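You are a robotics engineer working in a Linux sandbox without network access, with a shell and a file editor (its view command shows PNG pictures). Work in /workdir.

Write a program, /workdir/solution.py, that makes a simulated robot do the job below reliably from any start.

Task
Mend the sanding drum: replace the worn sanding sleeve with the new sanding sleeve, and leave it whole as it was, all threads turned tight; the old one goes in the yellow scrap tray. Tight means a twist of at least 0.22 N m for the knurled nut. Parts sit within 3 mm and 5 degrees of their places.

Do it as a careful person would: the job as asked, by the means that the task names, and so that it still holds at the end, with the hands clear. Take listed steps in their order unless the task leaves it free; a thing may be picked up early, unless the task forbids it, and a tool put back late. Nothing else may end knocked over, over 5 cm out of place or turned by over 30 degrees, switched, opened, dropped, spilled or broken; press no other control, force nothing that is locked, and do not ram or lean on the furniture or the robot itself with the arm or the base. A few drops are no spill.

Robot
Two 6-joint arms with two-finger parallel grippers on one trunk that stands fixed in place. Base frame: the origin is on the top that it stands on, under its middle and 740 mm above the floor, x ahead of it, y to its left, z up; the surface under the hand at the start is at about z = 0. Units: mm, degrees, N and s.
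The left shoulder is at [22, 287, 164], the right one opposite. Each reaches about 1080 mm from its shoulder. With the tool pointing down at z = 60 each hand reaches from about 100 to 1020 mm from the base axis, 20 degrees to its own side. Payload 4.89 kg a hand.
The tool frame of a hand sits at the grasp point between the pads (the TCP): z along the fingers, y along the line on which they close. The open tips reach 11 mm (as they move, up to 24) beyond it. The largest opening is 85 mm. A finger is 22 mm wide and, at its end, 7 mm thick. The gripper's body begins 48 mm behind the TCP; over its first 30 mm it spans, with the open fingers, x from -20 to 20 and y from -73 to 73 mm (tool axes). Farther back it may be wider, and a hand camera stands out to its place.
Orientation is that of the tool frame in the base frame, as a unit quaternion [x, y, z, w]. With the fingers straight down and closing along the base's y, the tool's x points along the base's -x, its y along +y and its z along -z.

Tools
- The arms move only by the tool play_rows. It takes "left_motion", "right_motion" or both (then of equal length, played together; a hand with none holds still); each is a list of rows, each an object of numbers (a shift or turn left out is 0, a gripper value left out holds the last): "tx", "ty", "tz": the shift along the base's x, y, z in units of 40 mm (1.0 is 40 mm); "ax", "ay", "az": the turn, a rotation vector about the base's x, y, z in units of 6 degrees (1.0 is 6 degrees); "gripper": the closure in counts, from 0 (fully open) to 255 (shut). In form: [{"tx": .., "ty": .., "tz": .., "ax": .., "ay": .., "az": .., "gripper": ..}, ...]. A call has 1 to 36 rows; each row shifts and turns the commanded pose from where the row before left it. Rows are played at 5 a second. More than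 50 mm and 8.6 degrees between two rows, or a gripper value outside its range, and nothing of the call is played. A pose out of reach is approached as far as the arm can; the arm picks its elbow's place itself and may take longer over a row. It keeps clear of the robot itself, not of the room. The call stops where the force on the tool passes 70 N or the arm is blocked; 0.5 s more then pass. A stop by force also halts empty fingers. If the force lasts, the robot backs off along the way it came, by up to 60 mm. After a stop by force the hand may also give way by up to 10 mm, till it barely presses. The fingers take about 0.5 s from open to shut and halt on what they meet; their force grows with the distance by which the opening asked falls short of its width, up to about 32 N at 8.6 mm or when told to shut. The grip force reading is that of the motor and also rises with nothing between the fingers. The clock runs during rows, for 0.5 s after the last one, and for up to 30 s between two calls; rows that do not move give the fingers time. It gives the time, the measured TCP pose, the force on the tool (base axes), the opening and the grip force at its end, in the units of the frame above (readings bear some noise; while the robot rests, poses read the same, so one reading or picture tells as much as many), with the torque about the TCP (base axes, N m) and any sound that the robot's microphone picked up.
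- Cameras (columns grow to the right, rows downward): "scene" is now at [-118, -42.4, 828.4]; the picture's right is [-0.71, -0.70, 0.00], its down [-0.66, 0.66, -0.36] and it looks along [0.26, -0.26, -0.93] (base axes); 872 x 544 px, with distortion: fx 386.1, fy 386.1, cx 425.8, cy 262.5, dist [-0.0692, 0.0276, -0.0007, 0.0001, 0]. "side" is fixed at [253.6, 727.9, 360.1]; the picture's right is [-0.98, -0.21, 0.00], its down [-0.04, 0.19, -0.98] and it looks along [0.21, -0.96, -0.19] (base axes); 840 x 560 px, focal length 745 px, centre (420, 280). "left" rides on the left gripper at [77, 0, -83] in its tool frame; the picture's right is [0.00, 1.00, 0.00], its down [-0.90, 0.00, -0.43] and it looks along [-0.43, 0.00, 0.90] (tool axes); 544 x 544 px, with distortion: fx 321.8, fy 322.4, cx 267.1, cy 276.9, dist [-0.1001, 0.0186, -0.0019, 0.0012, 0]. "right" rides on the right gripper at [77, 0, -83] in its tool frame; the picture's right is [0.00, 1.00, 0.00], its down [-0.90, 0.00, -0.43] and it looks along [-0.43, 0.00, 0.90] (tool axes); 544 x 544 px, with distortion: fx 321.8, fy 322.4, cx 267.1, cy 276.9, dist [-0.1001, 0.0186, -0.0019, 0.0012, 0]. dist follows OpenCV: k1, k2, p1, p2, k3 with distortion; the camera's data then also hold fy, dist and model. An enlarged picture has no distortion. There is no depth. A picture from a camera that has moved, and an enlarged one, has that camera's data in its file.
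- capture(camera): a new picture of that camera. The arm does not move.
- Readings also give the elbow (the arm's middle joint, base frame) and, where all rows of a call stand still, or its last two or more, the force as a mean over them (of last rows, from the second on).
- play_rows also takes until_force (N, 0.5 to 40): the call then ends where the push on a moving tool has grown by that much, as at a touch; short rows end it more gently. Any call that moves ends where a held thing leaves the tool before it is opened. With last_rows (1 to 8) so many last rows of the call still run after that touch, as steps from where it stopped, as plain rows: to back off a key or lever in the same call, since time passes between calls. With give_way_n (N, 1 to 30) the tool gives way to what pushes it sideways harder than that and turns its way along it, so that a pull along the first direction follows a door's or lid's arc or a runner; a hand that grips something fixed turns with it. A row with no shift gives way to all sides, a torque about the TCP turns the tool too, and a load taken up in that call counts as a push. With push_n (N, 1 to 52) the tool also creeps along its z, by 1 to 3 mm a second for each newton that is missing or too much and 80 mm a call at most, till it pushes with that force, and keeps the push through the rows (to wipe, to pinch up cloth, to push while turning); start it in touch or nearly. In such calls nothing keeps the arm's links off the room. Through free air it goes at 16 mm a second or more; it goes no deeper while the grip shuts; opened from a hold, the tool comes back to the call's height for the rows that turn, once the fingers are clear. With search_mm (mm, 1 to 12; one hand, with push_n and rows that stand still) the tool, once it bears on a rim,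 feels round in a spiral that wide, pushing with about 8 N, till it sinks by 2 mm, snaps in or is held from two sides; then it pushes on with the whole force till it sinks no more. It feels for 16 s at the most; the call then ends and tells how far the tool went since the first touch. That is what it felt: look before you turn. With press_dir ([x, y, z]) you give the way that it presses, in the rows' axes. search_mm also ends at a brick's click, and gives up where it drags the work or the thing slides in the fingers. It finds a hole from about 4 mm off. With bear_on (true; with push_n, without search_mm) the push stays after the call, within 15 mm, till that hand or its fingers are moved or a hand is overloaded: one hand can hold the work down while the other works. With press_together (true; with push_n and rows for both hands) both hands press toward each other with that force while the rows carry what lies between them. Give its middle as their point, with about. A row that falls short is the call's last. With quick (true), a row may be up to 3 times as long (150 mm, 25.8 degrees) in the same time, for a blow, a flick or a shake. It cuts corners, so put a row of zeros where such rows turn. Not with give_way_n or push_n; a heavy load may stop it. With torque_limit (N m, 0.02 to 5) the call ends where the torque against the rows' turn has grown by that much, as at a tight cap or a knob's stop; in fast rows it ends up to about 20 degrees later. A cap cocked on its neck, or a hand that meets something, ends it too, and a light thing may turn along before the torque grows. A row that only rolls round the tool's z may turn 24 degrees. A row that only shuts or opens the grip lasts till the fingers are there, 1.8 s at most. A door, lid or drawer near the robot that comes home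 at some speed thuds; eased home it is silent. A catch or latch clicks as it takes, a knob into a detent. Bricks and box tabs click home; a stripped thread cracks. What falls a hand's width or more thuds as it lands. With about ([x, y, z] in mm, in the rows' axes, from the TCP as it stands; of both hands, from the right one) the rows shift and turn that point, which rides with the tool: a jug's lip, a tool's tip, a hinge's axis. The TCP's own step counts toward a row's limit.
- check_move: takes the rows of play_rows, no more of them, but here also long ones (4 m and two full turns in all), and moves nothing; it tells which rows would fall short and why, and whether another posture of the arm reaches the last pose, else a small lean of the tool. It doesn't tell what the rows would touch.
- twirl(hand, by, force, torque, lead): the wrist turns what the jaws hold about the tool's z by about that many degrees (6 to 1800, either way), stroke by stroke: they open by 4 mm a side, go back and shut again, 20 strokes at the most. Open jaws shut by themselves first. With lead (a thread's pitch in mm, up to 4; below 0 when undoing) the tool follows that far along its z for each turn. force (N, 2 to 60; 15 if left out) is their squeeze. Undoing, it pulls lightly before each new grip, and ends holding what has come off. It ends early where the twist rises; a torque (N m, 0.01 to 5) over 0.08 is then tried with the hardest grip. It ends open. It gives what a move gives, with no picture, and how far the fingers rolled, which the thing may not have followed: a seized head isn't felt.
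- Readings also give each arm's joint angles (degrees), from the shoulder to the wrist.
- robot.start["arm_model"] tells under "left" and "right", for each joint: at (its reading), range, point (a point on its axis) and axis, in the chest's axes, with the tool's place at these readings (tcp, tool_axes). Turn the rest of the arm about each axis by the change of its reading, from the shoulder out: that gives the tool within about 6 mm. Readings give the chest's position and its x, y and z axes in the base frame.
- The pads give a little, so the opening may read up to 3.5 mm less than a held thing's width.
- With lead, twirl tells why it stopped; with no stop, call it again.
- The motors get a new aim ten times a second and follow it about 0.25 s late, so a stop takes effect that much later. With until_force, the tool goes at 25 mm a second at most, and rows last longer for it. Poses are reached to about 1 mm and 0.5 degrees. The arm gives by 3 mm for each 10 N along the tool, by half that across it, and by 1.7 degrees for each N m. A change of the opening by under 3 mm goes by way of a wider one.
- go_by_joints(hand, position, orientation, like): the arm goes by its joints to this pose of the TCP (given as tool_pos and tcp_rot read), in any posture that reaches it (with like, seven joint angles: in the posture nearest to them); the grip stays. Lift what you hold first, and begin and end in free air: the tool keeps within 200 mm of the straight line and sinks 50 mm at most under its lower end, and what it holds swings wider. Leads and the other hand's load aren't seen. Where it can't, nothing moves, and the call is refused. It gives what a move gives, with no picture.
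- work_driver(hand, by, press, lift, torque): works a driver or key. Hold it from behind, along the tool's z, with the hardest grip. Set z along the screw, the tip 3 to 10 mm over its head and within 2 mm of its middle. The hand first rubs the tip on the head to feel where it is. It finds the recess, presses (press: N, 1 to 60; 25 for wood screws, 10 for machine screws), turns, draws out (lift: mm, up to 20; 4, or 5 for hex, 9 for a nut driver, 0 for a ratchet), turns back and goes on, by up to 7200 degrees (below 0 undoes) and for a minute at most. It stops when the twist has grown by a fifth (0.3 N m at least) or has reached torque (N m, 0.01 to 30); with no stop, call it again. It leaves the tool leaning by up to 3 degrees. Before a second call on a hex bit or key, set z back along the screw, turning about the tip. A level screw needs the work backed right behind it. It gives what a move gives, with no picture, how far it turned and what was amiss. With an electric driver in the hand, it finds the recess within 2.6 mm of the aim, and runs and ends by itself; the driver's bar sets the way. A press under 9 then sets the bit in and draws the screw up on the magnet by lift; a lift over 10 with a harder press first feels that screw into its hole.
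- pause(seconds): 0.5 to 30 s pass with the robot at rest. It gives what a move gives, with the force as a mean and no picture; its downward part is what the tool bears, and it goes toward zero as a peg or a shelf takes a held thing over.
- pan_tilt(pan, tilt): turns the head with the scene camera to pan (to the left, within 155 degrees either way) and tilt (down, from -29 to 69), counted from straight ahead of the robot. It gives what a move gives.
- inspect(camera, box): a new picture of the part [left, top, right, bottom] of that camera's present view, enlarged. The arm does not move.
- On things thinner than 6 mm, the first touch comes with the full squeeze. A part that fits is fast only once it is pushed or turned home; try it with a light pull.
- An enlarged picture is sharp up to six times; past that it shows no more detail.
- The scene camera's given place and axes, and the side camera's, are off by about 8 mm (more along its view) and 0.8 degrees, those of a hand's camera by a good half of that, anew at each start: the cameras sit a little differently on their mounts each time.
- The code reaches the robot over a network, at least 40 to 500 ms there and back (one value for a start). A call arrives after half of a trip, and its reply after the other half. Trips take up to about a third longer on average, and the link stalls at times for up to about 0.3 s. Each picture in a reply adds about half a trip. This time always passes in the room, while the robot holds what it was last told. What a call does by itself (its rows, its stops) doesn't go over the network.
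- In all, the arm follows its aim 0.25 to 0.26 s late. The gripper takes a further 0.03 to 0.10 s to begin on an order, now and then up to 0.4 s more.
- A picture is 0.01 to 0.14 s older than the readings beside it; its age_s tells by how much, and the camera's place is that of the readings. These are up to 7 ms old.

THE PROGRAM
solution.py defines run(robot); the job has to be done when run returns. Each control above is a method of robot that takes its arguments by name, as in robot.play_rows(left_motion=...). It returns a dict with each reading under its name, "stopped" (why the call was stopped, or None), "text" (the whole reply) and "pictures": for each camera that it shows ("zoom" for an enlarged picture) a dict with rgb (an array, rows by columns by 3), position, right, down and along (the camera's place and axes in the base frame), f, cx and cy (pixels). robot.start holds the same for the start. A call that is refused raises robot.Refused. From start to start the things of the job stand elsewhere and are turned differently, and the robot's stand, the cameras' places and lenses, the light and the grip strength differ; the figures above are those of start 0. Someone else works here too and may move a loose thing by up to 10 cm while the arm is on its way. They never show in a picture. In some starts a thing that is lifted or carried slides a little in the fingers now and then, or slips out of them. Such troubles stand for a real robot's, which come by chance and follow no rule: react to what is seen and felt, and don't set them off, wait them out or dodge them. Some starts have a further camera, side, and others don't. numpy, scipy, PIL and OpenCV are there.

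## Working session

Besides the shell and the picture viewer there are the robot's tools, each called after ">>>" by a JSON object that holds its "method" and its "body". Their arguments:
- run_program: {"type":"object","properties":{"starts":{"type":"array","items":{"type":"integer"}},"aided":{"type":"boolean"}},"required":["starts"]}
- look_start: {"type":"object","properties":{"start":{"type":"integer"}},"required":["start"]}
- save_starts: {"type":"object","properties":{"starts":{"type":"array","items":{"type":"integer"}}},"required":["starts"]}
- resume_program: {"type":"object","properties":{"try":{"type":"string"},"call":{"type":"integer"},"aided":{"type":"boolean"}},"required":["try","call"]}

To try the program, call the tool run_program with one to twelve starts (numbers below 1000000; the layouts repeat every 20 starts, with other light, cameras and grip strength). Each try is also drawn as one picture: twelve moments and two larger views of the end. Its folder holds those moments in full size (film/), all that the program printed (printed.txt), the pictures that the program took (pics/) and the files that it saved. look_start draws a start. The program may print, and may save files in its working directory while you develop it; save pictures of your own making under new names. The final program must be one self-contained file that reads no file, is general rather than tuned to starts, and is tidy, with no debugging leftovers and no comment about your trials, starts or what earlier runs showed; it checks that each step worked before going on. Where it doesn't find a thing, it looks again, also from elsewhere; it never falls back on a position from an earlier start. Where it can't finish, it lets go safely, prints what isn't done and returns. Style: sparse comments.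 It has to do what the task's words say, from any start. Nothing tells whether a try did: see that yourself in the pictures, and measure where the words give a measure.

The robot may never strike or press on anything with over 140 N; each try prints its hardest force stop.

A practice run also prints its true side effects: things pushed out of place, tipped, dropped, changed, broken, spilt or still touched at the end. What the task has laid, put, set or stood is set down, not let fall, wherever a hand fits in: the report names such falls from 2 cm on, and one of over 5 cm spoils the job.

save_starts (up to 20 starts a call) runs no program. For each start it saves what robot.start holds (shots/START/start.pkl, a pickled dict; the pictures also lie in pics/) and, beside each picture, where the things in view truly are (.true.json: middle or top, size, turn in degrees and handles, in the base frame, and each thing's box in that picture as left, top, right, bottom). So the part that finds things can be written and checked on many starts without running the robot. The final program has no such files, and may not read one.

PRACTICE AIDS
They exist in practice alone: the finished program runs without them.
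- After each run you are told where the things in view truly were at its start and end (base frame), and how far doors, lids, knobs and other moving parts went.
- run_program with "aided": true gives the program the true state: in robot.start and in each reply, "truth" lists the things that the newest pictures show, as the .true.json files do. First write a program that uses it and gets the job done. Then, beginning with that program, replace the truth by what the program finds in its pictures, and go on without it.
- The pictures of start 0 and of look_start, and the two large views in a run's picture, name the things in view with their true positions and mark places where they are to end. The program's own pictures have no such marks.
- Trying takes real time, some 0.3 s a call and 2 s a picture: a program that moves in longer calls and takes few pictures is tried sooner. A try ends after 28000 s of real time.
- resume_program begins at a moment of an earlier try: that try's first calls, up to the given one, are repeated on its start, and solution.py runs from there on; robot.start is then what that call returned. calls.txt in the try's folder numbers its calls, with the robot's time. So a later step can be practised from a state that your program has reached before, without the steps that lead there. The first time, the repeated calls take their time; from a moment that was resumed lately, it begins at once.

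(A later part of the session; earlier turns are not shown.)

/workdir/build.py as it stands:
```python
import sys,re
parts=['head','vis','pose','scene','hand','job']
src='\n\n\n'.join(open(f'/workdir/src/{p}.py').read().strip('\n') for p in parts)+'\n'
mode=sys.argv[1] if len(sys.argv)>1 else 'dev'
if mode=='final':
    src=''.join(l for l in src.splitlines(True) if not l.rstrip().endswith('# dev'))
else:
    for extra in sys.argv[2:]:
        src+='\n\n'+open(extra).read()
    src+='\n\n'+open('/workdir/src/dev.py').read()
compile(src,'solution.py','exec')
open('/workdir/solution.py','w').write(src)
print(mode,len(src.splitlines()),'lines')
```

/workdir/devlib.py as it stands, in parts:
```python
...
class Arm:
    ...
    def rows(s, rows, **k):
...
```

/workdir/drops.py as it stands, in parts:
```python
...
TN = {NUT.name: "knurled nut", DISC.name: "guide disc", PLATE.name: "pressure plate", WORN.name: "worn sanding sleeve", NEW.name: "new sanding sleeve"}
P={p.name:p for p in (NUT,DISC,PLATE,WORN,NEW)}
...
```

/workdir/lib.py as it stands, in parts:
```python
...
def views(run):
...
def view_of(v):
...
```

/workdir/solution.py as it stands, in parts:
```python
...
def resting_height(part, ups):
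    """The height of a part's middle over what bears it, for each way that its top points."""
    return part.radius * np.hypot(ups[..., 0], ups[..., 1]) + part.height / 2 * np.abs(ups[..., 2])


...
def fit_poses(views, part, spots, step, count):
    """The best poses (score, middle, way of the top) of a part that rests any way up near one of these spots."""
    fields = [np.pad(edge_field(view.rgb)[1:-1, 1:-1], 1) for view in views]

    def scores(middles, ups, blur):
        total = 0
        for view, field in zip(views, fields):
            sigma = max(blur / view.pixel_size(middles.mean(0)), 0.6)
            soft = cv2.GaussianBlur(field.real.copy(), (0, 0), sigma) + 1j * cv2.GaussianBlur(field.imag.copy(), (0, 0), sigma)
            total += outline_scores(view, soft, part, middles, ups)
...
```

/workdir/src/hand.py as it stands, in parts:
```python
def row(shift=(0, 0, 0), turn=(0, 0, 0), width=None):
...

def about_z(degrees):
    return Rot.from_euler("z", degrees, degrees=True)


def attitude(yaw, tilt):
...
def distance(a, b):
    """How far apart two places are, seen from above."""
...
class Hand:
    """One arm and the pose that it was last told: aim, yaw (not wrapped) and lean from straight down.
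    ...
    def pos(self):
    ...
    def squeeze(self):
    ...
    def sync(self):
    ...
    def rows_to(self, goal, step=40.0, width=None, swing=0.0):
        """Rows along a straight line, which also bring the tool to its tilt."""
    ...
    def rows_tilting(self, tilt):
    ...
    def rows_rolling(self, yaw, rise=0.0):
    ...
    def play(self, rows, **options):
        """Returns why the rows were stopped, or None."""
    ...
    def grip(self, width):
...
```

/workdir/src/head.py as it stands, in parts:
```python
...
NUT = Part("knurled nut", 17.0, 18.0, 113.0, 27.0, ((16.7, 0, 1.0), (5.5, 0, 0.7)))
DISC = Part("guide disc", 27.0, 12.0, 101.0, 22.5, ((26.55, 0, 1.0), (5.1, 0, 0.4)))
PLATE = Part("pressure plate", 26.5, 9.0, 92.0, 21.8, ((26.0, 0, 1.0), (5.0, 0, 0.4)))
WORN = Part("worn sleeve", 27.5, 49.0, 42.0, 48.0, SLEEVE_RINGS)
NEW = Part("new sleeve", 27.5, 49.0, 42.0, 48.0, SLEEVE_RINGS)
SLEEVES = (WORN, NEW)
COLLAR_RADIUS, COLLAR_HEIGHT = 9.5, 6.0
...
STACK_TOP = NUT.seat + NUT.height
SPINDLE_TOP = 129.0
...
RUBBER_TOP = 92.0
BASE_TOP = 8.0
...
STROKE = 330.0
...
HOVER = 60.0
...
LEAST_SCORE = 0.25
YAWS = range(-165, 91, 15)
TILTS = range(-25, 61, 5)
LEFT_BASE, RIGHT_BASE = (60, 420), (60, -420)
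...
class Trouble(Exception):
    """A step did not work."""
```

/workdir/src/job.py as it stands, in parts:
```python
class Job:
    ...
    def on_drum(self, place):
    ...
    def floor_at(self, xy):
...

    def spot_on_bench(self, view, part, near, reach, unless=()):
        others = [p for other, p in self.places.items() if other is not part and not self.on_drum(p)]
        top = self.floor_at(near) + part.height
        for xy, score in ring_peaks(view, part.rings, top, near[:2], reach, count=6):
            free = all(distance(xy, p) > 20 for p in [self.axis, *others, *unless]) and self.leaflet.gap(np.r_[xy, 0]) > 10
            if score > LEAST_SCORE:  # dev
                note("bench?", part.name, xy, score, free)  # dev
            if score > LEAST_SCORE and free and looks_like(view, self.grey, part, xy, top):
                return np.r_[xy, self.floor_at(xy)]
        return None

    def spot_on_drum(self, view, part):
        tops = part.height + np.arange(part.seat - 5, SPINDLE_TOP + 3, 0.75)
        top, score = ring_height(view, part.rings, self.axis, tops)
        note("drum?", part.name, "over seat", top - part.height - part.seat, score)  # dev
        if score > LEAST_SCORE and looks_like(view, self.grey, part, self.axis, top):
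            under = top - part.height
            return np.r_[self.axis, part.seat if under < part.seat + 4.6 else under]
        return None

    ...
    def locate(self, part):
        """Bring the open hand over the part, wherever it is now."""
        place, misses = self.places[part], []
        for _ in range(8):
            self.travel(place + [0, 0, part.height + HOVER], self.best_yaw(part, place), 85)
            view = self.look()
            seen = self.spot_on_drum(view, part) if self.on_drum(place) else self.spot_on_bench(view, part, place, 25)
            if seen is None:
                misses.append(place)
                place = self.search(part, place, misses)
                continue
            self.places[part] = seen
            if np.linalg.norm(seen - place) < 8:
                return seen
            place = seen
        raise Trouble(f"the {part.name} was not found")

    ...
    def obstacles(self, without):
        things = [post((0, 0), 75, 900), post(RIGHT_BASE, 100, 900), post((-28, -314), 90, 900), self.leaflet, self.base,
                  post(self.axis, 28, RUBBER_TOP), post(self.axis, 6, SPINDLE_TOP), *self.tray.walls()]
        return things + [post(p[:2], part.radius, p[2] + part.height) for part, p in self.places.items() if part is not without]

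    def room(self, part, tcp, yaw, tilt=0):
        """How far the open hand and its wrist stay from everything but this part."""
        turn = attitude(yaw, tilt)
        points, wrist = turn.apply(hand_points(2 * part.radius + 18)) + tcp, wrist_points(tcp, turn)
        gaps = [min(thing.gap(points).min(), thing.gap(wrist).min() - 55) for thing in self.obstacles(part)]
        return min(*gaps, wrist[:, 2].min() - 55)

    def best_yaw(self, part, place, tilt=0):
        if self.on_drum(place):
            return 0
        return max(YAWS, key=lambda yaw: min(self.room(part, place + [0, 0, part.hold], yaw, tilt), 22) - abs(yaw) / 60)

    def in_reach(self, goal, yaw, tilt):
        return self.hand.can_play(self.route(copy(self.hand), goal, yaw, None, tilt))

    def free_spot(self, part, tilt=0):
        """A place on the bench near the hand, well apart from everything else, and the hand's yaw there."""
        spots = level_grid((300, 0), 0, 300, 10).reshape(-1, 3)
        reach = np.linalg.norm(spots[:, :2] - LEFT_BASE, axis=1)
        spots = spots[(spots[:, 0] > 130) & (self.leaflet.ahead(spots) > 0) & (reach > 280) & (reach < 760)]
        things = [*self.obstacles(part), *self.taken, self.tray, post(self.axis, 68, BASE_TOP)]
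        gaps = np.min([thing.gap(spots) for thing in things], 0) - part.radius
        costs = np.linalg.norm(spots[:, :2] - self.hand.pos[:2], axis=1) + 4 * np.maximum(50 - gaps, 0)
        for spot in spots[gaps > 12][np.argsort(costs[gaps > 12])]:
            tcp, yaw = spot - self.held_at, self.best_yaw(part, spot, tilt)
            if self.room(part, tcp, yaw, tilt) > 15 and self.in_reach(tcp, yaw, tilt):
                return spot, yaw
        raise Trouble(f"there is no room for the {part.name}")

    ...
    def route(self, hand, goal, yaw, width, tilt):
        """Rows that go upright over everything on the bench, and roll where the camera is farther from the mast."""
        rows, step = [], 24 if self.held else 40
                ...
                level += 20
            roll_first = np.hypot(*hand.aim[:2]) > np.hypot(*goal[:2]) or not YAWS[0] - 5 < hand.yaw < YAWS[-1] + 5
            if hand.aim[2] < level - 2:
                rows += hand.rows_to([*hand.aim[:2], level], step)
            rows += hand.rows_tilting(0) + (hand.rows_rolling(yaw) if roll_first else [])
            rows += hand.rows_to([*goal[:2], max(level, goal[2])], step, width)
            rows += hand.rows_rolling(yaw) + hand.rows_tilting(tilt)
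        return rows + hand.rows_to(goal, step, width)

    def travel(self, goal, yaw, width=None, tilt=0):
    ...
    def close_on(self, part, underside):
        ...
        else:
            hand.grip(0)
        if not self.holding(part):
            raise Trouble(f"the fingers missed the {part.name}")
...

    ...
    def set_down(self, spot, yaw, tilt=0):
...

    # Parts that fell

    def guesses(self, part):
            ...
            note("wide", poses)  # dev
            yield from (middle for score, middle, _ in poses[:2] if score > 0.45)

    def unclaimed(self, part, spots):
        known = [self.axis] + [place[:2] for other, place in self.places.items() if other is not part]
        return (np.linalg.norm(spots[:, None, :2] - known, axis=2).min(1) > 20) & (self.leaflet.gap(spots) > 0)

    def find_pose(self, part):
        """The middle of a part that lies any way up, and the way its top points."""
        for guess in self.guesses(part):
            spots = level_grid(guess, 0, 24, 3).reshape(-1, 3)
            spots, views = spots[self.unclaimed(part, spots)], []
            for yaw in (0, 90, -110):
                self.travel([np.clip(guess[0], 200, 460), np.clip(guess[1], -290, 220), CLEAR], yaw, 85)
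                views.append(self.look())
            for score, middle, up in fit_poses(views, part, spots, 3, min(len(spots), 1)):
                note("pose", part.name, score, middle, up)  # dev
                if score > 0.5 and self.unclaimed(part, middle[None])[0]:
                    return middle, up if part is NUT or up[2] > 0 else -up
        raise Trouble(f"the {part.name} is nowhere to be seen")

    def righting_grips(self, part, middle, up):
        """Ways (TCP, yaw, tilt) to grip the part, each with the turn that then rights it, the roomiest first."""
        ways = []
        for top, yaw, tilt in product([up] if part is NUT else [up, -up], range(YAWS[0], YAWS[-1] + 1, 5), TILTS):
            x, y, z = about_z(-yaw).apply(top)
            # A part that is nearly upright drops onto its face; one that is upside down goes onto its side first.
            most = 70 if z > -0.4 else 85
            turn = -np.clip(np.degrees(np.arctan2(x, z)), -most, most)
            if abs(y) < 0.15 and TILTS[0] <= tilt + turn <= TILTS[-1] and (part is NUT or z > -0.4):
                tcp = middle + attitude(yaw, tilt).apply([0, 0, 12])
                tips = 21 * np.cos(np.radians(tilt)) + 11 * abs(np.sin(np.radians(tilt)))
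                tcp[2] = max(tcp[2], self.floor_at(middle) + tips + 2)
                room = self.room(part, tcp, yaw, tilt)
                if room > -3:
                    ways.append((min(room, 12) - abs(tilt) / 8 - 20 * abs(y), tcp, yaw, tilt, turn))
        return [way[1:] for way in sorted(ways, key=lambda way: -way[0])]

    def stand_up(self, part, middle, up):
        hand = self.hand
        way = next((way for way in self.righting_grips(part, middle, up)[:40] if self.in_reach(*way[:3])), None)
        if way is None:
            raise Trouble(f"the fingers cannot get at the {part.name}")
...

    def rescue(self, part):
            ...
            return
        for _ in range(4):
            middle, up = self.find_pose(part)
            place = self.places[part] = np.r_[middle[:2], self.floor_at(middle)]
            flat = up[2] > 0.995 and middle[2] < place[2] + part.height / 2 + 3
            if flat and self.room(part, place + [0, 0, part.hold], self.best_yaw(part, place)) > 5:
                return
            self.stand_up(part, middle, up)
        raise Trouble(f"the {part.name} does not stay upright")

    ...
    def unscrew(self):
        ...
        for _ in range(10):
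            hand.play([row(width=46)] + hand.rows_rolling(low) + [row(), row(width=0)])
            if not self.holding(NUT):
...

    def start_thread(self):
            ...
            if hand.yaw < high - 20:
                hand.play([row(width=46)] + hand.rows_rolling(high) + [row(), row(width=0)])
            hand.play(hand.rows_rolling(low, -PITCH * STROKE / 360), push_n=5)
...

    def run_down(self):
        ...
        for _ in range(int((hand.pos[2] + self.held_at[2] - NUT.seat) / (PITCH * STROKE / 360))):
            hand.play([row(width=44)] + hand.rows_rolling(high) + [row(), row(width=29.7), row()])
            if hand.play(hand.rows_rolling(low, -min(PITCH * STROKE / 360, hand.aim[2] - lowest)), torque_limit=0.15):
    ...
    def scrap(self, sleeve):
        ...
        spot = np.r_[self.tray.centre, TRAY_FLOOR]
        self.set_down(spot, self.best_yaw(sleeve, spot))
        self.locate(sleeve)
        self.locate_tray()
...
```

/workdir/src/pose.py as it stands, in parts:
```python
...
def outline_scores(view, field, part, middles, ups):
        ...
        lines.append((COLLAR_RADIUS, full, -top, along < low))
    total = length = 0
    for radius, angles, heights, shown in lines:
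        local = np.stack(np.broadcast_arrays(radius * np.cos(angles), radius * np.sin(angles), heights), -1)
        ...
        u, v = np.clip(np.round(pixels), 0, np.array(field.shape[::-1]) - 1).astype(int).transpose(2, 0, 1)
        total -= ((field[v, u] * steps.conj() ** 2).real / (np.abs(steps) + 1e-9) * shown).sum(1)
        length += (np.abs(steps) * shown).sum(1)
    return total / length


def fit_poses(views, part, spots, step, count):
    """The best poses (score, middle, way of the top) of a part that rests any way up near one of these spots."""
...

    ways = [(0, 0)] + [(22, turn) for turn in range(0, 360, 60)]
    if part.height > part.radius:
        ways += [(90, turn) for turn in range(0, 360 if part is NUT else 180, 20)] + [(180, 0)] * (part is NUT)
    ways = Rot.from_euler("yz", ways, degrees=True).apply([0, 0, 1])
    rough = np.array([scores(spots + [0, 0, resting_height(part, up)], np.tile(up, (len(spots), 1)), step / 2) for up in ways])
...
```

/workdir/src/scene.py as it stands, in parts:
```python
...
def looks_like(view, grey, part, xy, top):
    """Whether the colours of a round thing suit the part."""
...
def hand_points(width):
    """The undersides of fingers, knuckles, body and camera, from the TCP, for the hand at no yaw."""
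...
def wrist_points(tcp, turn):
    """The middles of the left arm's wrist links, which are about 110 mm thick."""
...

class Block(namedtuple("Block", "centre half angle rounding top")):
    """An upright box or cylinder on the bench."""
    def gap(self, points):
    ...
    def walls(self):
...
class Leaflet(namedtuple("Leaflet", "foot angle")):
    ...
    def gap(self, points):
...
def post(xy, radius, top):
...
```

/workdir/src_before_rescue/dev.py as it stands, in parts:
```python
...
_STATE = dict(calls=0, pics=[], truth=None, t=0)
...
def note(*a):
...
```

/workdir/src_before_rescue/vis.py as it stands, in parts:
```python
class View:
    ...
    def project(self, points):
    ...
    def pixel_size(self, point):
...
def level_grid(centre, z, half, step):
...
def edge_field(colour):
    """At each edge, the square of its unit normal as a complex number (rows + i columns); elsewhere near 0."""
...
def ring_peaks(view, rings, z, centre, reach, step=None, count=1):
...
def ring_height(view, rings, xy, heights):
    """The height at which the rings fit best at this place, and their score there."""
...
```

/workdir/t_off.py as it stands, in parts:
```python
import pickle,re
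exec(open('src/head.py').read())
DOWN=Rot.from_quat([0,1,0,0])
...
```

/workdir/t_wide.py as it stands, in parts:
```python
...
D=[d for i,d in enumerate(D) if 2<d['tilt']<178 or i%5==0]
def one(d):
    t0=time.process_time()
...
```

```bash
cd /workdir && python3 - <<'EOF'
def sub(f,a,b,n=1):
    s=open(f).read(); assert s.count(a)==n,(f,a,s.count(a)); open(f,'w').write(s.replace(a,b))
j='src/job.py'
sub('src/hand.py','''def about_z(''','''def rows_shutting(part):
    """The fingers meet the part softly before they squeeze."""
    return [row(width=2 * part.radius + gap) for gap in (3.4, 0, -3.4)] + [row(width=0)]


def about_z(''')
sub(j,'            hand.grip(0)\n','            hand.play(rows_shutting(part))\n')
sub(j,'hand.rows_rolling(low) + [row(), row(width=0)])','hand.rows_rolling(low) + rows_shutting(NUT))')
sub(j,'hand.rows_rolling(high) + [row(), row(width=0)])','hand.rows_rolling(high) + rows_shutting(NUT))')
sub(j,'hand.rows_rolling(high) + [row(), row(width=29.7), row()])','hand.rows_rolling(high) + rows_shutting(NUT)[:2] + [row(width=29.7), row()])')
sub(j,'''        top, score = ring_height(view, part.rings, self.axis, tops)
        note("drum?", part.name, "over seat", top - part.height - part.seat, score)  # dev
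        if score > LEAST_SCORE and looks_like(view, self.grey, part, self.axis, top):
            under = top - part.height
''','''        top, score = ring_height(view, part.rings, self.axis, tops)
        under = top - part.height
        note("drum?", part.name, "over seat", under - part.seat, score)  # dev
        if score > LEAST_SCORE and under > part.seat - 2.5 and looks_like(view, self.grey, part, self.axis, top):
''')
s=open(j).read()
a=s.index('    def spot_on_bench('); b=s.index('    def spot_on_drum(')
s=s[:a]+'''    def unclaimed(self, part, spots):
        known = [self.axis] + [place[:2] for other, place in self.places.items() if other is not part]
        return (np.linalg.norm(spots[..., None, :2] - known, axis=-1).min(-1) > 20) & (self.leaflet.gap(spots) > 5)

    def spot_on_bench(self, view, part, near, reach, unless=()):
        top = self.floor_at(near) + part.height
        for xy, score in ring_peaks(view, part.rings, top, near[:2], reach, count=6):
            place = np.r_[xy, self.floor_at(xy)]
            hidden = post(self.axis, 18, STACK_TOP).gap(np.linspace(view.origin, [*xy, top], 100)).min() < 0
            free = not hidden and self.unclaimed(part, place) and all(distance(xy, p) > 20 for p in unless)
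            if score > LEAST_SCORE:  # dev
                note("bench?", part.name, xy, score, free)  # dev
            if score > LEAST_SCORE and free and looks_like(view, self.grey, part, xy, top):
                return place
        return None

'''+s[b:]
a=s.index('    def unclaimed(',s.index('# Parts that fell')); b=s.index('    def find_pose(')
s=s[:a]+s[b:]
a=s.index('    def room('); b=s.index('    def in_reach(')
s=s[:a]+'''    def room(self, part, tcp, yaw, tilt=0):
        """How far the open hand and its wrist stay from everything but this part."""
        turn, things = attitude(yaw, tilt), self.obstacles(part)
        points, wrist = turn.apply(hand_points(2 * part.radius + 18)) + tcp, wrist_points(tcp, turn)
        return min(*(thing.gap(points).min() for thing in things + ROBOT_PARTS),
                   *(thing.gap(wrist).min() - 55 for thing in things), wrist[:, 2].min() - 55)

    def best_yaw(self, part, place, least_room, tilt=0):
        """A yaw in reach that leaves room round the part at this place, or None."""
        tcp = place - self.held_at if self.held else place + [0, 0, part.hold]
        rooms = {yaw: self.room(part, tcp, yaw, tilt) for yaw in yaws_at(tcp, 15)}
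        ranked = sorted(rooms, key=lambda yaw: abs(yaw) / 60 - min(rooms[yaw], 22))
        return next((yaw for yaw in ranked if rooms[yaw] > least_room and self.in_reach(tcp, yaw, tilt)), None)

'''+s[b:]
open(j,'w').write(s)
sub(j,'''        things = [post((0, 0), 75, 900), post(RIGHT_BASE, 100, 900), post((-28, -314), 90, 900), self.leaflet, self.base,
                  post(self.axis, 28, RUBBER_TOP), post(self.axis, 6, SPINDLE_TOP), *self.tray.walls()]
''','''        things = [self.leaflet, self.base, *self.tray.walls(), post(self.axis, 28, RUBBER_TOP), post(self.axis, 6, SPINDLE_TOP)]
''')
open('src/scene.py','a').write('''

ROBOT_PARTS = [post((0, 0), 75, 900), post(RIGHT_BASE, 100, 900), post((-28, -314), 90, 900)]
''')
sub('src/scene.py','''class Block(namedtuple''','''def yaws_at(tcp, step):
    """The yaws that the left wrist allows at this place."""
    bearing = np.arctan2(tcp[1] - LEFT_BASE[1], tcp[0] - LEFT_BASE[0])
    middle = np.degrees(bearing + np.arcsin(min(130 / distance(tcp, LEFT_BASE), 1)))
    return [yaw for yaw in range(-270, 181, step) if abs(yaw - middle) < STROKE / 2 - 5]


class Block(namedtuple''')
sub('src/head.py','YAWS = range(-165, 91, 15)\n','')
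sub(j,'''            roll_first = np.hypot(*hand.aim[:2]) > np.hypot(*goal[:2]) or not YAWS[0] - 5 < hand.yaw < YAWS[-1] + 5
            if hand.aim[2] < level - 2:
                rows += hand.rows_to([*hand.aim[:2], level], step)
            rows += hand.rows_tilting(0) + (hand.rows_rolling(yaw) if roll_first else [])
''','''            here, there = (min(thing.gap(np.array(p)) for thing in ROBOT_PARTS) for p in (hand.aim, goal))
            both = np.intersect1d(yaws_at(hand.aim, 1), yaws_at(goal, 1))
            on_the_way = np.clip(yaw if here > there else hand.yaw, both[0], both[-1])
            if hand.aim[2] < level - 2:
                rows += hand.rows_to([*hand.aim[:2], level], step)
            rows += hand.rows_tilting(0) + hand.rows_rolling(on_the_way)
''')
sub(j,'and roll where the camera is farther from the mast."""','and roll where the camera is farther from the robot."""')
sub(j,'''        things = [*self.obstacles(part), *self.taken, self.tray, post(self.axis, 68, BASE_TOP)]
        gaps = np.min([thing.gap(spots) for thing in things], 0) - part.radius
        costs = np.linalg.norm(spots[:, :2] - self.hand.pos[:2], axis=1) + 4 * np.maximum(50 - gaps, 0)
        for spot in spots[gaps > 12][np.argsort(costs[gaps > 12])]:
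            tcp, yaw = spot - self.held_at, self.best_yaw(part, spot, tilt)
            if self.room(part, tcp, yaw, tilt) > 15 and self.in_reach(tcp, yaw, tilt):
                return spot, yaw
''','''        things = [*self.obstacles(part), *ROBOT_PARTS, *self.taken, self.tray, post(self.axis, 68, BASE_TOP)]
        gaps = np.min([thing.gap(spots) for thing in things], 0) - part.radius
        costs = np.linalg.norm(spots[:, :2] - self.hand.pos[:2], axis=1) + 4 * np.maximum(50 - gaps, 0)
        costs += np.maximum(200 - spots[:, 0], 0)
        for spot in spots[gaps > 12][np.argsort(costs[gaps > 12])][::2]:
            yaw = self.best_yaw(part, spot, 15, tilt)
            if yaw is not None:
                return spot, yaw
''')
sub(j,'[::2]:\n            yaw',':\n            yaw')
sub(j,'''            self.travel(place + [0, 0, part.height + HOVER], self.best_yaw(part, place), 85)
''','''            yaw = 0 if self.on_drum(place) else self.best_yaw(part, place, 1)
            if yaw is None:
                raise Trouble(f"the {part.name} is hemmed in")
            self.travel(place + [0, 0, part.height + HOVER], yaw, 85)
''')
sub(j,'''        self.set_down(spot, self.best_yaw(sleeve, spot))
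''','''        yaw = self.best_yaw(sleeve, spot, 1)
        if yaw is None:
            raise Trouble("the scrap tray is out of reach")
        self.set_down(spot, yaw)
''')
s=open(j).read()
a=s.index('    def righting_grips('); b=s.index('    def stand_up(')
s=s[:a]+'''    def righting_grips(self, part, middle, up):
        """Ways (TCP, yaw, tilt) to grip the part, each with the turn to give it then, the best first."""
        ways = []
        for top, yaw, tilt in product([up] if part is NUT else [up, -up], yaws_at(middle, 5), TILTS):
            x, y, z = about_z(-yaw).apply(top)
            if abs(y) > 0.15 or z < -0.4 and part is not NUT:
                continue
            tcp = middle + attitude(yaw, tilt).apply([0, 0, 12])
            tips = 21 * np.cos(np.radians(tilt)) + 11 * abs(np.sin(np.radians(tilt)))
            tcp[2] = max(tcp[2], self.floor_at(middle) + tips + 2)
            room = self.room(part, tcp, yaw, tilt)
            # A part that is nearly upright drops onto its face; one that is upside down goes onto its side first.
            most = 70 if z > -0.4 else 85
            turn = -np.clip(np.degrees(np.arctan2(x, z)), -most, most)
            merit = min(room, 12) - abs(tilt) / 8 - 20 * abs(y)
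            if room > -3:
                fits = TILTS[0] <= tilt + turn <= TILTS[-1]
                ways.append((merit, tcp, yaw, tilt, turn) if fits else (merit - 12, tcp, yaw, tilt, 0))
        return [way[1:] for way in sorted(ways, key=lambda way: -way[0])]

'''+s[b:]
open(j,'w').write(s)
sub(j,'''            if flat and self.room(part, place + [0, 0, part.hold], self.best_yaw(part, place)) > 5:
                return
''','''            if flat and self.best_yaw(part, place, 5) is not None:
                return
            self.taken.append(post(place[:2], 5, 0))
''')
sub(j,'''        for _ in range(4):
            middle, up = self.find_pose''','''        for _ in range(5):
            middle, up = self.find_pose''')
sub(j,'self.unclaimed(part, middle[None])[0]','self.unclaimed(part, middle)')
p='src/pose.py'
sub(p,'''    total = length = 0
''','''    ways, fits = [], []
''')
sub(p,'''        total -= ((field[v, u] * steps.conj() ** 2).real / (np.abs(steps) + 1e-9) * shown).sum(1)
        length += (np.abs(steps) * shown).sum(1)
    return total / length
''','''        ways.append(steps ** 2 / (np.abs(steps) + 1e-9) * shown)
        fits.append(-(field[v, u] * ways[-1].conj()).real / (np.abs(steps) + 1e-9))
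    ways, fits = np.hstack(ways), np.hstack(fits)
    length = np.abs(ways).sum(1)
    mean = (fits * np.abs(ways)).sum(1) / length
    # One long straight edge suits a part of any outline; it does not count.
    return mean - 0.7 * np.abs(((fits - mean[:, None]) * ways).sum(1)) / length
''')
sub(p,'''    ways = [(0, 0)] + [(22, turn) for turn in range(0, 360, 60)]
    if part.height > part.radius:
        ways += [(90, turn) for turn in range(0, 360 if part is NUT else 180, 20)] + [(180, 0)] * (part is NUT)
''','''    ways = [(0, 0)] + [(22, turn) for turn in range(0, 360, 60)] + [(90, turn) for turn in range(0, 180, 20)]
    if part is NUT:
        ways += [(180, 0)] + [(90, turn) for turn in range(180, 360, 20)]
''')
EOF
cat > t_pose2.py <<'EOF'
from drops import *
from multiprocessing import Pool
def cases(pat):
    out=[]
    for run in sorted(glob.glob(pat)):
        V=views(run); L=open(run+'/log.txt').read().split('\n'); n=0
        for l in L:
            if l.startswith('PIC'): n=int(l.split()[1])
            m=re.match(r'pose (\w+ \w+) (\S+) \[(.*?)\]',l)
            if m:
                t=[t for v in V[:n+1][::-1] for t in v['truth'] or [] if t['name']==TN[m[1]]]
                out.append((run,P[m[1]],float(m[2]),np.array(m[3].split(),float),V[n-2:n+1],np.array(t[0]['centre']),t[0]['tilt']))
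    return out
def one(c):
    run,part,s0,mid,vs,tc,tt=c
    s,m,u=fit_poses([view_of(v) for v in vs],part,level_grid(mid,0,18,3).reshape(-1,3),3,1)[0]
    return part.name,s0,round(s,2),distance(m,tc)<10,m-tc,round(np.degrees(np.arccos(u[2]))),tt
if __name__=='__main__':
    R=Pool(2).map(one,cases(sys.argv[1]))
    for p in P:
        print(p,'true',sorted((float(r[2]),r[5],r[6]) for r in R if r[0]==p and r[3]))
        print('   false',sorted(float(r[2]) for r in R if r[0]==p and not r[3])[::-1][:8])
EOF
OMP_NUM_THREADS=1 python3 t_pose2.py 'runs/022*'
```

```text
knurled nut true [(0.38, 91, 90), (0.41, 90, 90), (0.53, 3, 180), (0.54, 1, 180), (0.57, 0, 180), (0.63, 1, 180), (0.63, 2, 180), (0.69, 7, 0), (0.7, 3, 0), (0.71, 0, 0), (0.72, 2, 0), (0.72, 4, 0), (0.73, 3, 0)]
   false [0.3, 0.27, 0.26, 0.25, 0.25, 0.24, 0.24, 0.24]
guide disc true [(0.7, 0, 180), (0.74, 1, 0), (0.75, 1, 0), (0.75, 2, 0), (0.76, 7, 171), (0.77, 1, 180)]
   false [0.47, 0.45, 0.45, 0.45, 0.44, 0.32, 0.31, 0.3]
pressure plate true []
   false []
worn sleeve true [(0.52, 1, 0), (0.53, 2, 0), (0.55, 1, 0), (0.58, 1, 0), (0.59, 12, 11), (0.59, 12, 11), (0.59, 13, 11), (0.6, 0, 0), (0.67, 90, 90)]
   false []
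new sleeve true [(0.6, 0, 0), (0.6, 0, 0), (0.6, 1, 0), (0.61, 0, 0), (0.61, 0, 180), (0.61, 1, 0), (0.64, 0, 0), (0.64, 1, 0), (0.65, 1, 0), (0.67, 0, 0), (0.71, 90, 90), (0.74, 89, 90), (0.75, 89, 90), (0.81, 90, 90), (0.83, 90, 90)]
   false [0.31, 0.29, 0.28, 0.28, 0.27, 0.27, 0.27, 0.27]
```

```bash
cd /workdir && cat > t_flip.py <<'EOF'
from drops import *
tiles=[]
def add(run,name,cond,k=3):
    n=0
    for v in views(run):
        for t in v['truth'] or []:
            if t['name']==name and cond(t) and distance(v['tcp'],t['centre'])<30 and v['tcp'][2]<180 and n<k:
                w=view_of(v); u=w.project(np.array(t['centre'],float)).astype(int); h=70
                im=np.pad(w.rgb.astype(np.uint8),((h,h),(h,h),(0,0)))[u[1]:u[1]+2*h,u[0]:u[0]+2*h]
                im=cv2.resize(im,(250,250),interpolation=cv2.INTER_CUBIC)
                cv2.putText(im,f"{name} {t['tilt']}",(4,16),0,.55,(255,0,0),2); tiles.append(im); n+=1
add('runs/022_start74','guide disc',lambda t:t['tilt']>170,4)
add('runs/022_start65','guide disc',lambda t:t['tilt']<5 and t['centre'][2]<20,4)
add('runs/022_start62','knurled nut',lambda t:80<t['tilt']<100,3)
add('runs/022_start62','knurled nut',lambda t:5<t['tilt']<60,3)
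while len(tiles)%7: tiles.append(np.zeros_like(tiles[0]))
Image.fromarray(np.vstack([np.hstack(tiles[i:i+7]) for i in range(0,len(tiles),7)])).save('v/a.png')
EOF
python3 t_flip.py
```

```text
(no output)
```

View /workdir/v/a.png

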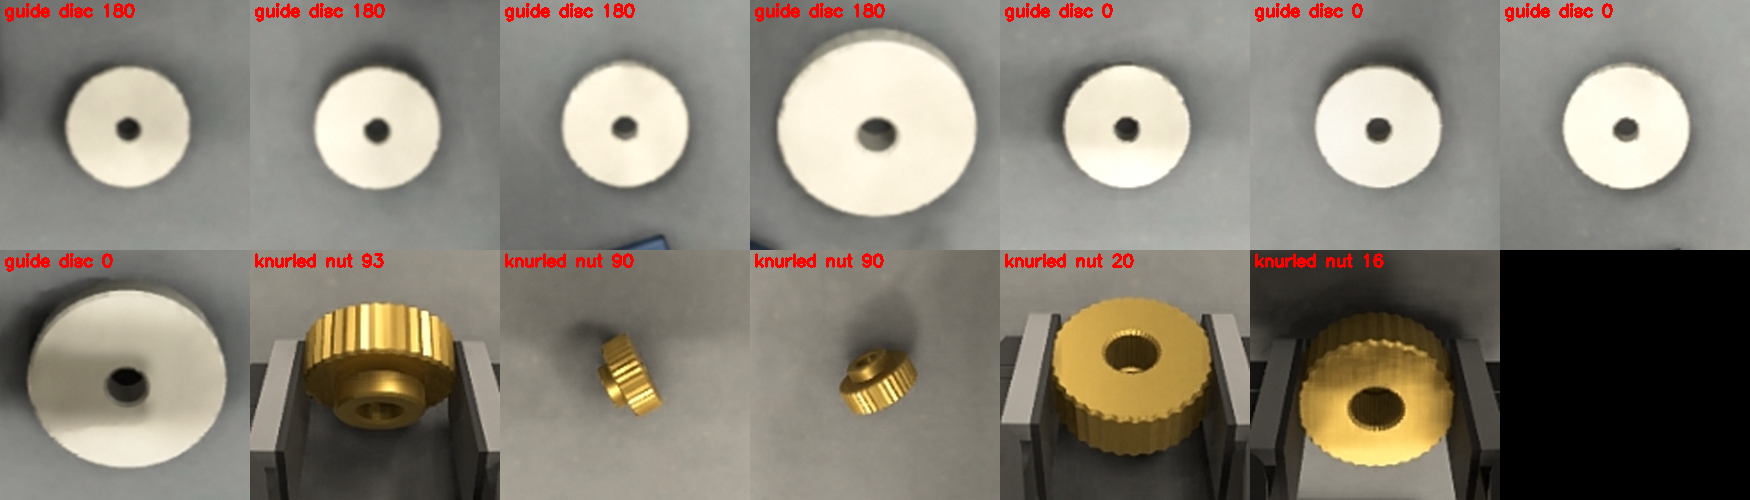

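```bash
cd /workdir && cat > src/pose.py <<'EOF'
def resting_height(part, ups):
    """The height of a part's middle over what bears it, for each way that its top points."""
    return part.radius * np.hypot(ups[..., 0], ups[..., 1]) + part.height / 2 * np.abs(ups[..., 2])


def outline(part, along, off):
    """Rims and sides as (radius, angles, heights, shown), seen from so far along and off the part's axis."""
    (outer, _, _), (bore, _, _) = part.rings
    top, full = part.height / 2, np.radians(np.arange(-174, 180, 12))[None]
    low = COLLAR_HEIGHT - top if part is NUT else -top
    lines = [(bore, full[:, ::2], top, along > top), (bore, full[:, ::2], -top, along < -top)]
    for radius, start, end, shown in [(outer, low, top, True)] + [(COLLAR_RADIUS, -top, low, along < low)] * (part is NUT):
        graze = np.arccos(np.minimum(radius / off, 1))
        near_side, heights = np.abs(full) < graze, np.linspace(start + 2, end - 2, int((end - start) / 9) + 2)
        lines += [(radius, full, start, shown & (near_side | (along < start))),
                  (radius, full, end, shown & (near_side | (along > end))),
                  (radius, graze, heights, shown & (graze > 0)), (radius, -graze, heights, shown & (graze > 0))]
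    return lines


def outline_scores(view, field, part, middles, ups):
    """For each pose, how well the picture's edges follow the part's outline."""
    sight = view.origin - middles
    along = (sight * ups).sum(1, keepdims=True)
    across = sight - along * ups
    off = np.linalg.norm(across, axis=1, keepdims=True)
    frames = np.stack([across / off, np.cross(ups, across / off), ups], 1)
    ways, fits = [], []
    for radius, angles, heights, shown in outline(part, along, off):
        local = np.stack(np.broadcast_arrays(radius * np.cos(angles), radius * np.sin(angles), heights), -1)
        pixels = view.project(middles[:, None] + local @ frames)
        steps = np.gradient(pixels[..., 1] + 1j * pixels[..., 0], axis=1) + 1e-9
        u, v = np.clip(np.round(pixels), 0, np.array(field.shape[::-1]) - 1).astype(int).transpose(2, 0, 1)
        ways.append(steps ** 2 / np.abs(steps) * shown)
        fits.append(-(field[v, u] * steps.conj() / steps).real)
    ways, fits = np.hstack(ways), np.hstack(fits)
    length = np.abs(ways).sum(1)
    mean = (fits * np.abs(ways)).sum(1) / length
    # One long straight edge suits a good share of any outline, and must not count.
    return mean - 0.7 * np.abs(((fits - mean[:, None]) * ways).sum(1)) / length


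def fit_poses(views, part, spots, step, count):
    """The best poses (score, middle, way of the top) of a part that rests any way up near one of these spots."""
    fields = [np.pad(edge_field(view.rgb)[1:-1, 1:-1], 1) for view in views]
    random = np.random.default_rng(0)

    def scores(feet, ups, blur):
        middles, total = feet + resting_height(part, ups)[:, None] * [0, 0, 1], 0
        for view, field in zip(views, fields):
            sigma = np.clip(blur / view.pixel_size(middles.mean(0)), 0.6, 4)
            soft = cv2.GaussianBlur(np.dstack([field.real, field.imag]), (0, 0), sigma) @ [1, 1j]
            total += outline_scores(view, soft, part, middles, ups)
        return total / len(views)

    def refine(foot, up):
        feet, ups = foot[None], up[None]
        for spread in np.geomspace(1, 0.12, 9):
            pick = random.integers(len(ups), size=300)
            ups = ups[pick] + random.normal(0, 0.15 * spread, (300, 3))
            ups /= np.linalg.norm(ups, axis=1, keepdims=True)
            feet = feet[pick] + random.normal(0, 0.7 * step * spread, (300, 3))
            feet[:, 2] = np.clip(feet[:, 2], foot[2] - 2, foot[2] + 14)
            fits = scores(feet, ups, spread * step / 2)
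            best = np.argsort(-fits)[:12]
            feet, ups = feet[best], ups[best]
        return fits.max(), feet[0] + [0, 0, resting_height(part, ups[0])], ups[0]

    ways = [(0, 0)] + [(22, turn) for turn in range(0, 360, 60)] + [(90, turn) for turn in range(0, 180, 20)]
    ways = Rot.from_euler("yz", ways, degrees=True).apply([0, 0, 1])
    sides = [ways, -ways] if part is NUT else [ways]
    rough = np.array([[scores(spots, np.tile(up, (len(spots), 1)), step / 2) for up in side] for side in sides])
    found = []
    for _ in range(count):
        near = np.linalg.norm(spots - spots[rough.max((0, 1)).argmax()], axis=1) < part.radius
        seeds = [(spots[near][fits[way].argmax()], side[way])
                 for side, fits in zip(sides, rough[..., near]) for way in np.argsort(-fits.max(1))[:2]]
        found.append(max((refine(*seed) for seed in seeds), key=lambda pose: pose[0]))
        rough[..., near] = -1
    return sorted(found, key=lambda pose: -pose[0])
EOF
OMP_NUM_THREADS=1 python3 t_pose2.py 'runs/022*'; OMP_NUM_THREADS=1 python3 t_pose.py | awk '$0 !~ / 0.0 / || /^[kgpwn]/ || /nut/'
cat > t_col.py <<'EOF'
from t_pose2 import *
import lib
C=[c for c in cases('runs/022*') if c[1] is NUT and c[6]>80 and distance(c[3],c[5])<10]
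for r in (9,9.5,10,10.5):
  for h in (5,6,7):
    lib.COLLAR_RADIUS,lib.COLLAR_HEIGHT=r,h
    print(r,h,np.array([fit_poses([view_of(v) for v in c[4]],NUT,level_grid(c[3],0,3,3).reshape(-1,3),3,1)[0][0] for c in C[:4]]))
EOF
OMP_NUM_THREADS=1 python3 t_col.py
```

```text
knurled nut true [(0.29, 4, 90), (0.38, 92, 90), (0.51, 1, 180), (0.52, 1, 180), (0.53, 1, 180), (0.6, 0, 180), (0.6, 0, 180), (0.69, 4, 0), (0.7, 2, 0), (0.71, 0, 0), (0.71, 3, 0), (0.72, 3, 0), (0.73, 3, 0)]
   false [0.29, 0.27, 0.25, 0.25, 0.23, 0.23, 0.22, 0.22]
guide disc true [(0.69, 2, 180), (0.74, 1, 0), (0.75, 2, 0), (0.76, 2, 0), (0.76, 2, 180), (0.76, 8, 171)]
   false [0.46, 0.45, 0.44, 0.44, 0.44, 0.3, 0.29, 0.29]
pressure plate true []
   false []
worn sleeve true [(0.52, 1, 0), (0.53, 0, 0), (0.54, 2, 0), (0.58, 2, 0), (0.59, 12, 11), (0.59, 12, 11), (0.59, 13, 11), (0.6, 1, 0), (0.65, 90, 90)]
   false []
new sleeve true [(0.6, 0, 0), (0.6, 0, 0), (0.6, 0, 0), (0.6, 1, 0), (0.6, 1, 180), (0.61, 0, 0), (0.64, 0, 0), (0.64, 1, 0), (0.65, 0, 0), (0.66, 0, 0), (0.71, 90, 90), (0.73, 90, 90), (0.74, 89, 90), (0.81, 90, 90), (0.82, 90, 90)]
   false [0.3, 0.28, 0.27, 0.27, 0.27, 0.26, 0.26, 0.26]
start40 pressure plate 0.63 [-0.37  0.04 -0.32] 15 16.0 -102 -56.0 1.4
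start40 new sleeve 0.75 [-0.03 -0.44  0.7 ] 90 90.0 94 -177.0 1.5
start40 worn sleeve 0.63 [-0.55 -0.63  1.55] 90 90.0 21 -69.0 1.5
start43 pressure plate 0.74 [ 0.05 -0.16  0.07] 11 11.0 111 -76.0 1.5
start44 pressure plate 0.84 [ 0.71 -0.51  0.3 ] 14 10.0 175 -90.0 1.4
start44 worn sleeve 0.54 [ 0.72  0.58 -1.91] 84 85.0 93 -144.0 1.6
start45 new sleeve 0.74 [-0.25  0.29 -0.5 ] 89 90.0 127 37.0 1.4
start46 guide disc 0.78 [ 0.22 -0.06 -0.24] 13 11.0 175 -86.0 1.6
start46 worn sleeve 0.62 [ 0.77 -0.15  0.87] 89 90.0 53 -36.0 1.9
start47 guide disc 0.74 [ 0.44  0.53 -0.89] 11 9.0 131 -89.0 1.9
start47 new sleeve 0.73 [ 0.36 -0.15  0.66] 90 90.0 62 -29.0 1.6
start47 worn sleeve 0.68 [-0.08 -0.88  1.6 ] 89 90.0 116 -154.0 1.8
start49 knurled nut 0.68 [ 1.22  0.39 -1.08] 7 6.0 -135 24.0 1.9
start49 new sleeve 0.6 [-0.29 -0.04 -1.03] 12 12.0 69 61.0 1.9
start59 pressure plate 0.57 [-0.03 -0.14 -0.62] 20 22.0 -123 -87.0 1.9
start59 new sleeve 0.77 [-0.33  0.39  0.13] 89 90.0 126 -145.0 1.9
knurled nut [0.58 0.72 0.75] [3. 4. 4.]
guide disc [0.74 0.75 0.81] [4.  5.6 6. ]
pressure plate [0.57 0.69 0.84] [ 3.   4.3 19. ]
worn sleeve [0.49 0.57 0.68] [1. 3. 5.]
new sleeve [0.57 0.63 0.77] [0. 1. 1.]
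9 5 [0.63 0.48 0.61 0.64]
9 6 [0.63 0.48 0.62 0.64]
9 7 [0.62 0.46 0.62 0.63]
9.5 5 [0.61 0.48 0.6  0.64]
9.5 6 [0.61 0.48 0.61 0.64]
9.5 7 [0.61 0.46 0.6  0.63]
10 5 [0.61 0.48 0.61 0.61]
10 6 [0.62 0.48 0.61 0.61]
10 7 [0.62 0.45 0.61 0.61]
10.5 5 [0.64 0.47 0.61 0.59]
10.5 6 [0.63 0.47 0.61 0.59]
10.5 7 [0.62 0.45 0.61 0.58]
```

```bash
cd /workdir && sed -i 's/    run,part,s0,mid,vs,tc,tt=c/    run,part,s0,mid,vs,tc,tt=c; part=P[part.name]/' t_pose2.py && sed -i "s/^def one(d):/def one(d):\n    d['part']=P[d['part'].name]/" t_pose.py t_wide.py && sed -i 's/step=4/step=5/; s/step,5)/step,4)/; s/i%5==0/i%9==0 or d["part"] is NUT/' t_wide.py && OMP_NUM_THREADS=1 python3 t_pose2.py 'runs/022*' | head -2; time OMP_NUM_THREADS=1 python3 t_wide.py | awk '{$NF="";print}'
```

```text
knurled nut true [(0.48, 90, 90), (0.52, 88, 90), (0.61, 178, 180), (0.61, 179, 180), (0.61, 179, 180), (0.64, 177, 180), (0.64, 179, 180), (0.69, 1, 0), (0.7, 3, 0), (0.71, 1, 0), (0.72, 1, 0), (0.72, 3, 0), (0.75, 3, 0)]
   false [0.32, 0.3, 0.29, 0.29, 0.27, 0.27, 0.27, 0.26]
start40 knurled nut 0.0 [0] [0.74 0.33 0.31 0.3 ] [ 0.81 -0.48 -1.11] 8569 
start40 knurled nut 90.0 [] [0.31 0.28 0.25 0.24] [-59. 572. 17.] 8589 
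start40 pressure plate 16.0 [0] [0.77 0.4 0.39 0.38] [-0.01 -1.02 0.09] 8581 
start40 new sleeve 90.0 [0] [0.74 0.39 0.33 0.24] [ 0.71 -0.99 0.38] 7821 
start40 worn sleeve 90.0 [0] [0.54 0.33 0.33 0.31] [-0.21 -1.53 0.59] 8981 
start41 new sleeve 0.0 [0] [0.59 0.42 0.4 0.38] [-0.92 -0.39 -1.84] 9014 
start43 knurled nut 180.0 [0] [0.77 0.38 0.37 0.33] [-1.36 1.01 -1.04] 10858 
start43 pressure plate 11.0 [0] [0.73 0.46 0.46 0.38] [-0.48 1.07 0.16] 8213 
start43 new sleeve 0.0 [0] [0.64 0.48 0.35 0.33] [-1.18 -0.01 -0.8 ] 8571 
start44 knurled nut 0.0 [0] [0.82 0.35 0.32 0.31] [0.86 0.26 0.48] 10805 
start44 knurled nut 0.0 [0] [0.83 0.42 0.37 0.37] [ 0.77 0.87 -0.25] 9546 
start44 knurled nut 0.0 [0] [0.81 0.35 0.32 0.32] [ 0.54 -0.34 -0.42] 10805 
start44 knurled nut 0.0 [0] [0.84 0.41 0.37 0.36] [-0.62 0.08 0.37] 9570 
start44 guide disc 0.0 [0] [0.8 0.41 0.35 0.32] [ 0.15 -0.25 3.81] 9057 
start44 pressure plate 10.0 [0] [0.84 0.49 0.43 0.38] [ 0.4 -0.91 3.43] 9442 
start44 new sleeve 90.0 [] [0.52 0.43 0.33 0.29] [ 67. -209. 27.] 9225 
start44 worn sleeve 85.0 [0] [0.5 0.4 0.39 0.3 ] [0.33 2.55 2.36] 8815 
start45 knurled nut 0.0 [0] [0.76 0.33 0.32 0.31] [0.31 1.38 0.54] 10406 
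start45 knurled nut 0.0 [] [0.36 0.33 0.3 0.27] [ 15. 318. 9.] 10403 
start45 new sleeve 90.0 [0] [0.72 0.38 0.37 0.37] [-0.45 0.46 -0.75] 9154 
start46 guide disc 11.0 [0] [0.75 0.33 0.31 0.28] [-0.79 -0.15 -0.02] 8692 
start46 pressure plate 0.0 [0] [0.79 0.43 0.4 0.39] [0.47 0.26 0.12] 9313 
start46 worn sleeve 90.0 [0] [0.53 0.46 0.35 0.34] [-0.33 -0.35 0.71] 9646 
start47 knurled nut 0.0 [0] [0.67 0.32 0.31 0.3 ] [ 0.08 -0.29 2.05] 10185 
start47 knurled nut 180.0 [0] [0.63 0.34 0.32 0.32] [-0.69 -1.43 -1.49] 10189 
start47 guide disc 9.0 [0] [0.62 0.36 0.34 0.34] [-0.29 0.45 -0.07] 8281 
start47 new sleeve 90.0 [0] [0.71 0.38 0.34 0.31] [-0.07 -0.21 0.4 ] 9405 
start47 worn sleeve 90.0 [0] [0.64 0.41 0.4 0.39] [0.12 0.19 1.95] 9240 
start49 knurled nut 6.0 [0] [0.74 0.42 0.38 0.37] [ 1.06 -0.3 0.35] 8225 
start49 new sleeve 12.0 [0] [0.57 0.39 0.38 0.36] [-0.35 -0.06 -2.62] 8456 
start50 pressure plate 0.0 [0] [0.83 0.44 0.44 0.43] [-0.71 0.47 -0.29] 8904 
start59 pressure plate 22.0 [0] [0.57 0.48 0.45 0.44] [ 0.05 0.02 -3.12] 10707 
start59 new sleeve 90.0 [0] [0.69 0.4 0.34 0.34] [-0.85 0.67 -0.12] 8247 
real	5m5.549s
user	9m10.299s
sys	0m38.621s
```

```bash
cd /workdir && sed -i 's/in poses\[:2\] if score > 0.45)/in poses[:2] if score > 0.38)/; s/if score > 0.5 and self.unclaimed/if score > 0.42 and self.unclaimed/' src/job.py && cat > exp.py <<'EOF'
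TN = {NUT.name: "knurled nut", DISC.name: "guide disc", PLATE.name: "pressure plate", WORN.name: "worn sanding sleeve", NEW.name: "new sanding sleeve"}
def true_of(part):
    t = next((t for t in _STATE["truth"] or [] if t["name"] == TN[part.name]), None)
    return t and (t["centre"], t["tilt"])
_play, _rescue = Hand.play, Job.rescue
_X = dict(rng=None, n=0, step=None)
def play(self, rows, **options):
    job = _STATE.get("job")
    if _X["rng"] is None:
        _X["rng"] = np.random.default_rng(int(abs(self.robot.start["left_tool_pos"][0]) * 1000 + abs(self.robot.start["left_tool_pos"][1]) * 10))
    rng = _X["rng"]
    moving = [i for i, r in enumerate(rows) if abs(r["tx"]) + abs(r["ty"]) + abs(r["tz"]) > 0.2]
    if job and job.held and not options and len(moving) > 2 and _X["step"] != _STATE["step"] and _X["n"] < 4 and rng.random() < (0.75 if job.held in SLEEVES else 0.4):
        _X["n"] += 1; _X["step"] = _STATE["step"]
        k = int(rng.choice(moving))
        _play(self, rows[:k] + [dict(rows[k], gripper=row(width=2 * job.held.radius + 8)["gripper"])] + rows[k + 1:k + 2])
        self.sync()
        note("DROP", job.held.name, self.pos, "axis", job.axis)
        raise Trouble("forced slip")
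    return _play(self, rows, **options)
def rescue(self, part):
    _rescue(self, part)
    note("RESCUED", part.name, self.places[part], true_of(part))
Hand.play, Job.rescue = play, rescue
EOF
python3 build.py dev exp.py
```

```text
dev 1204 lines
```

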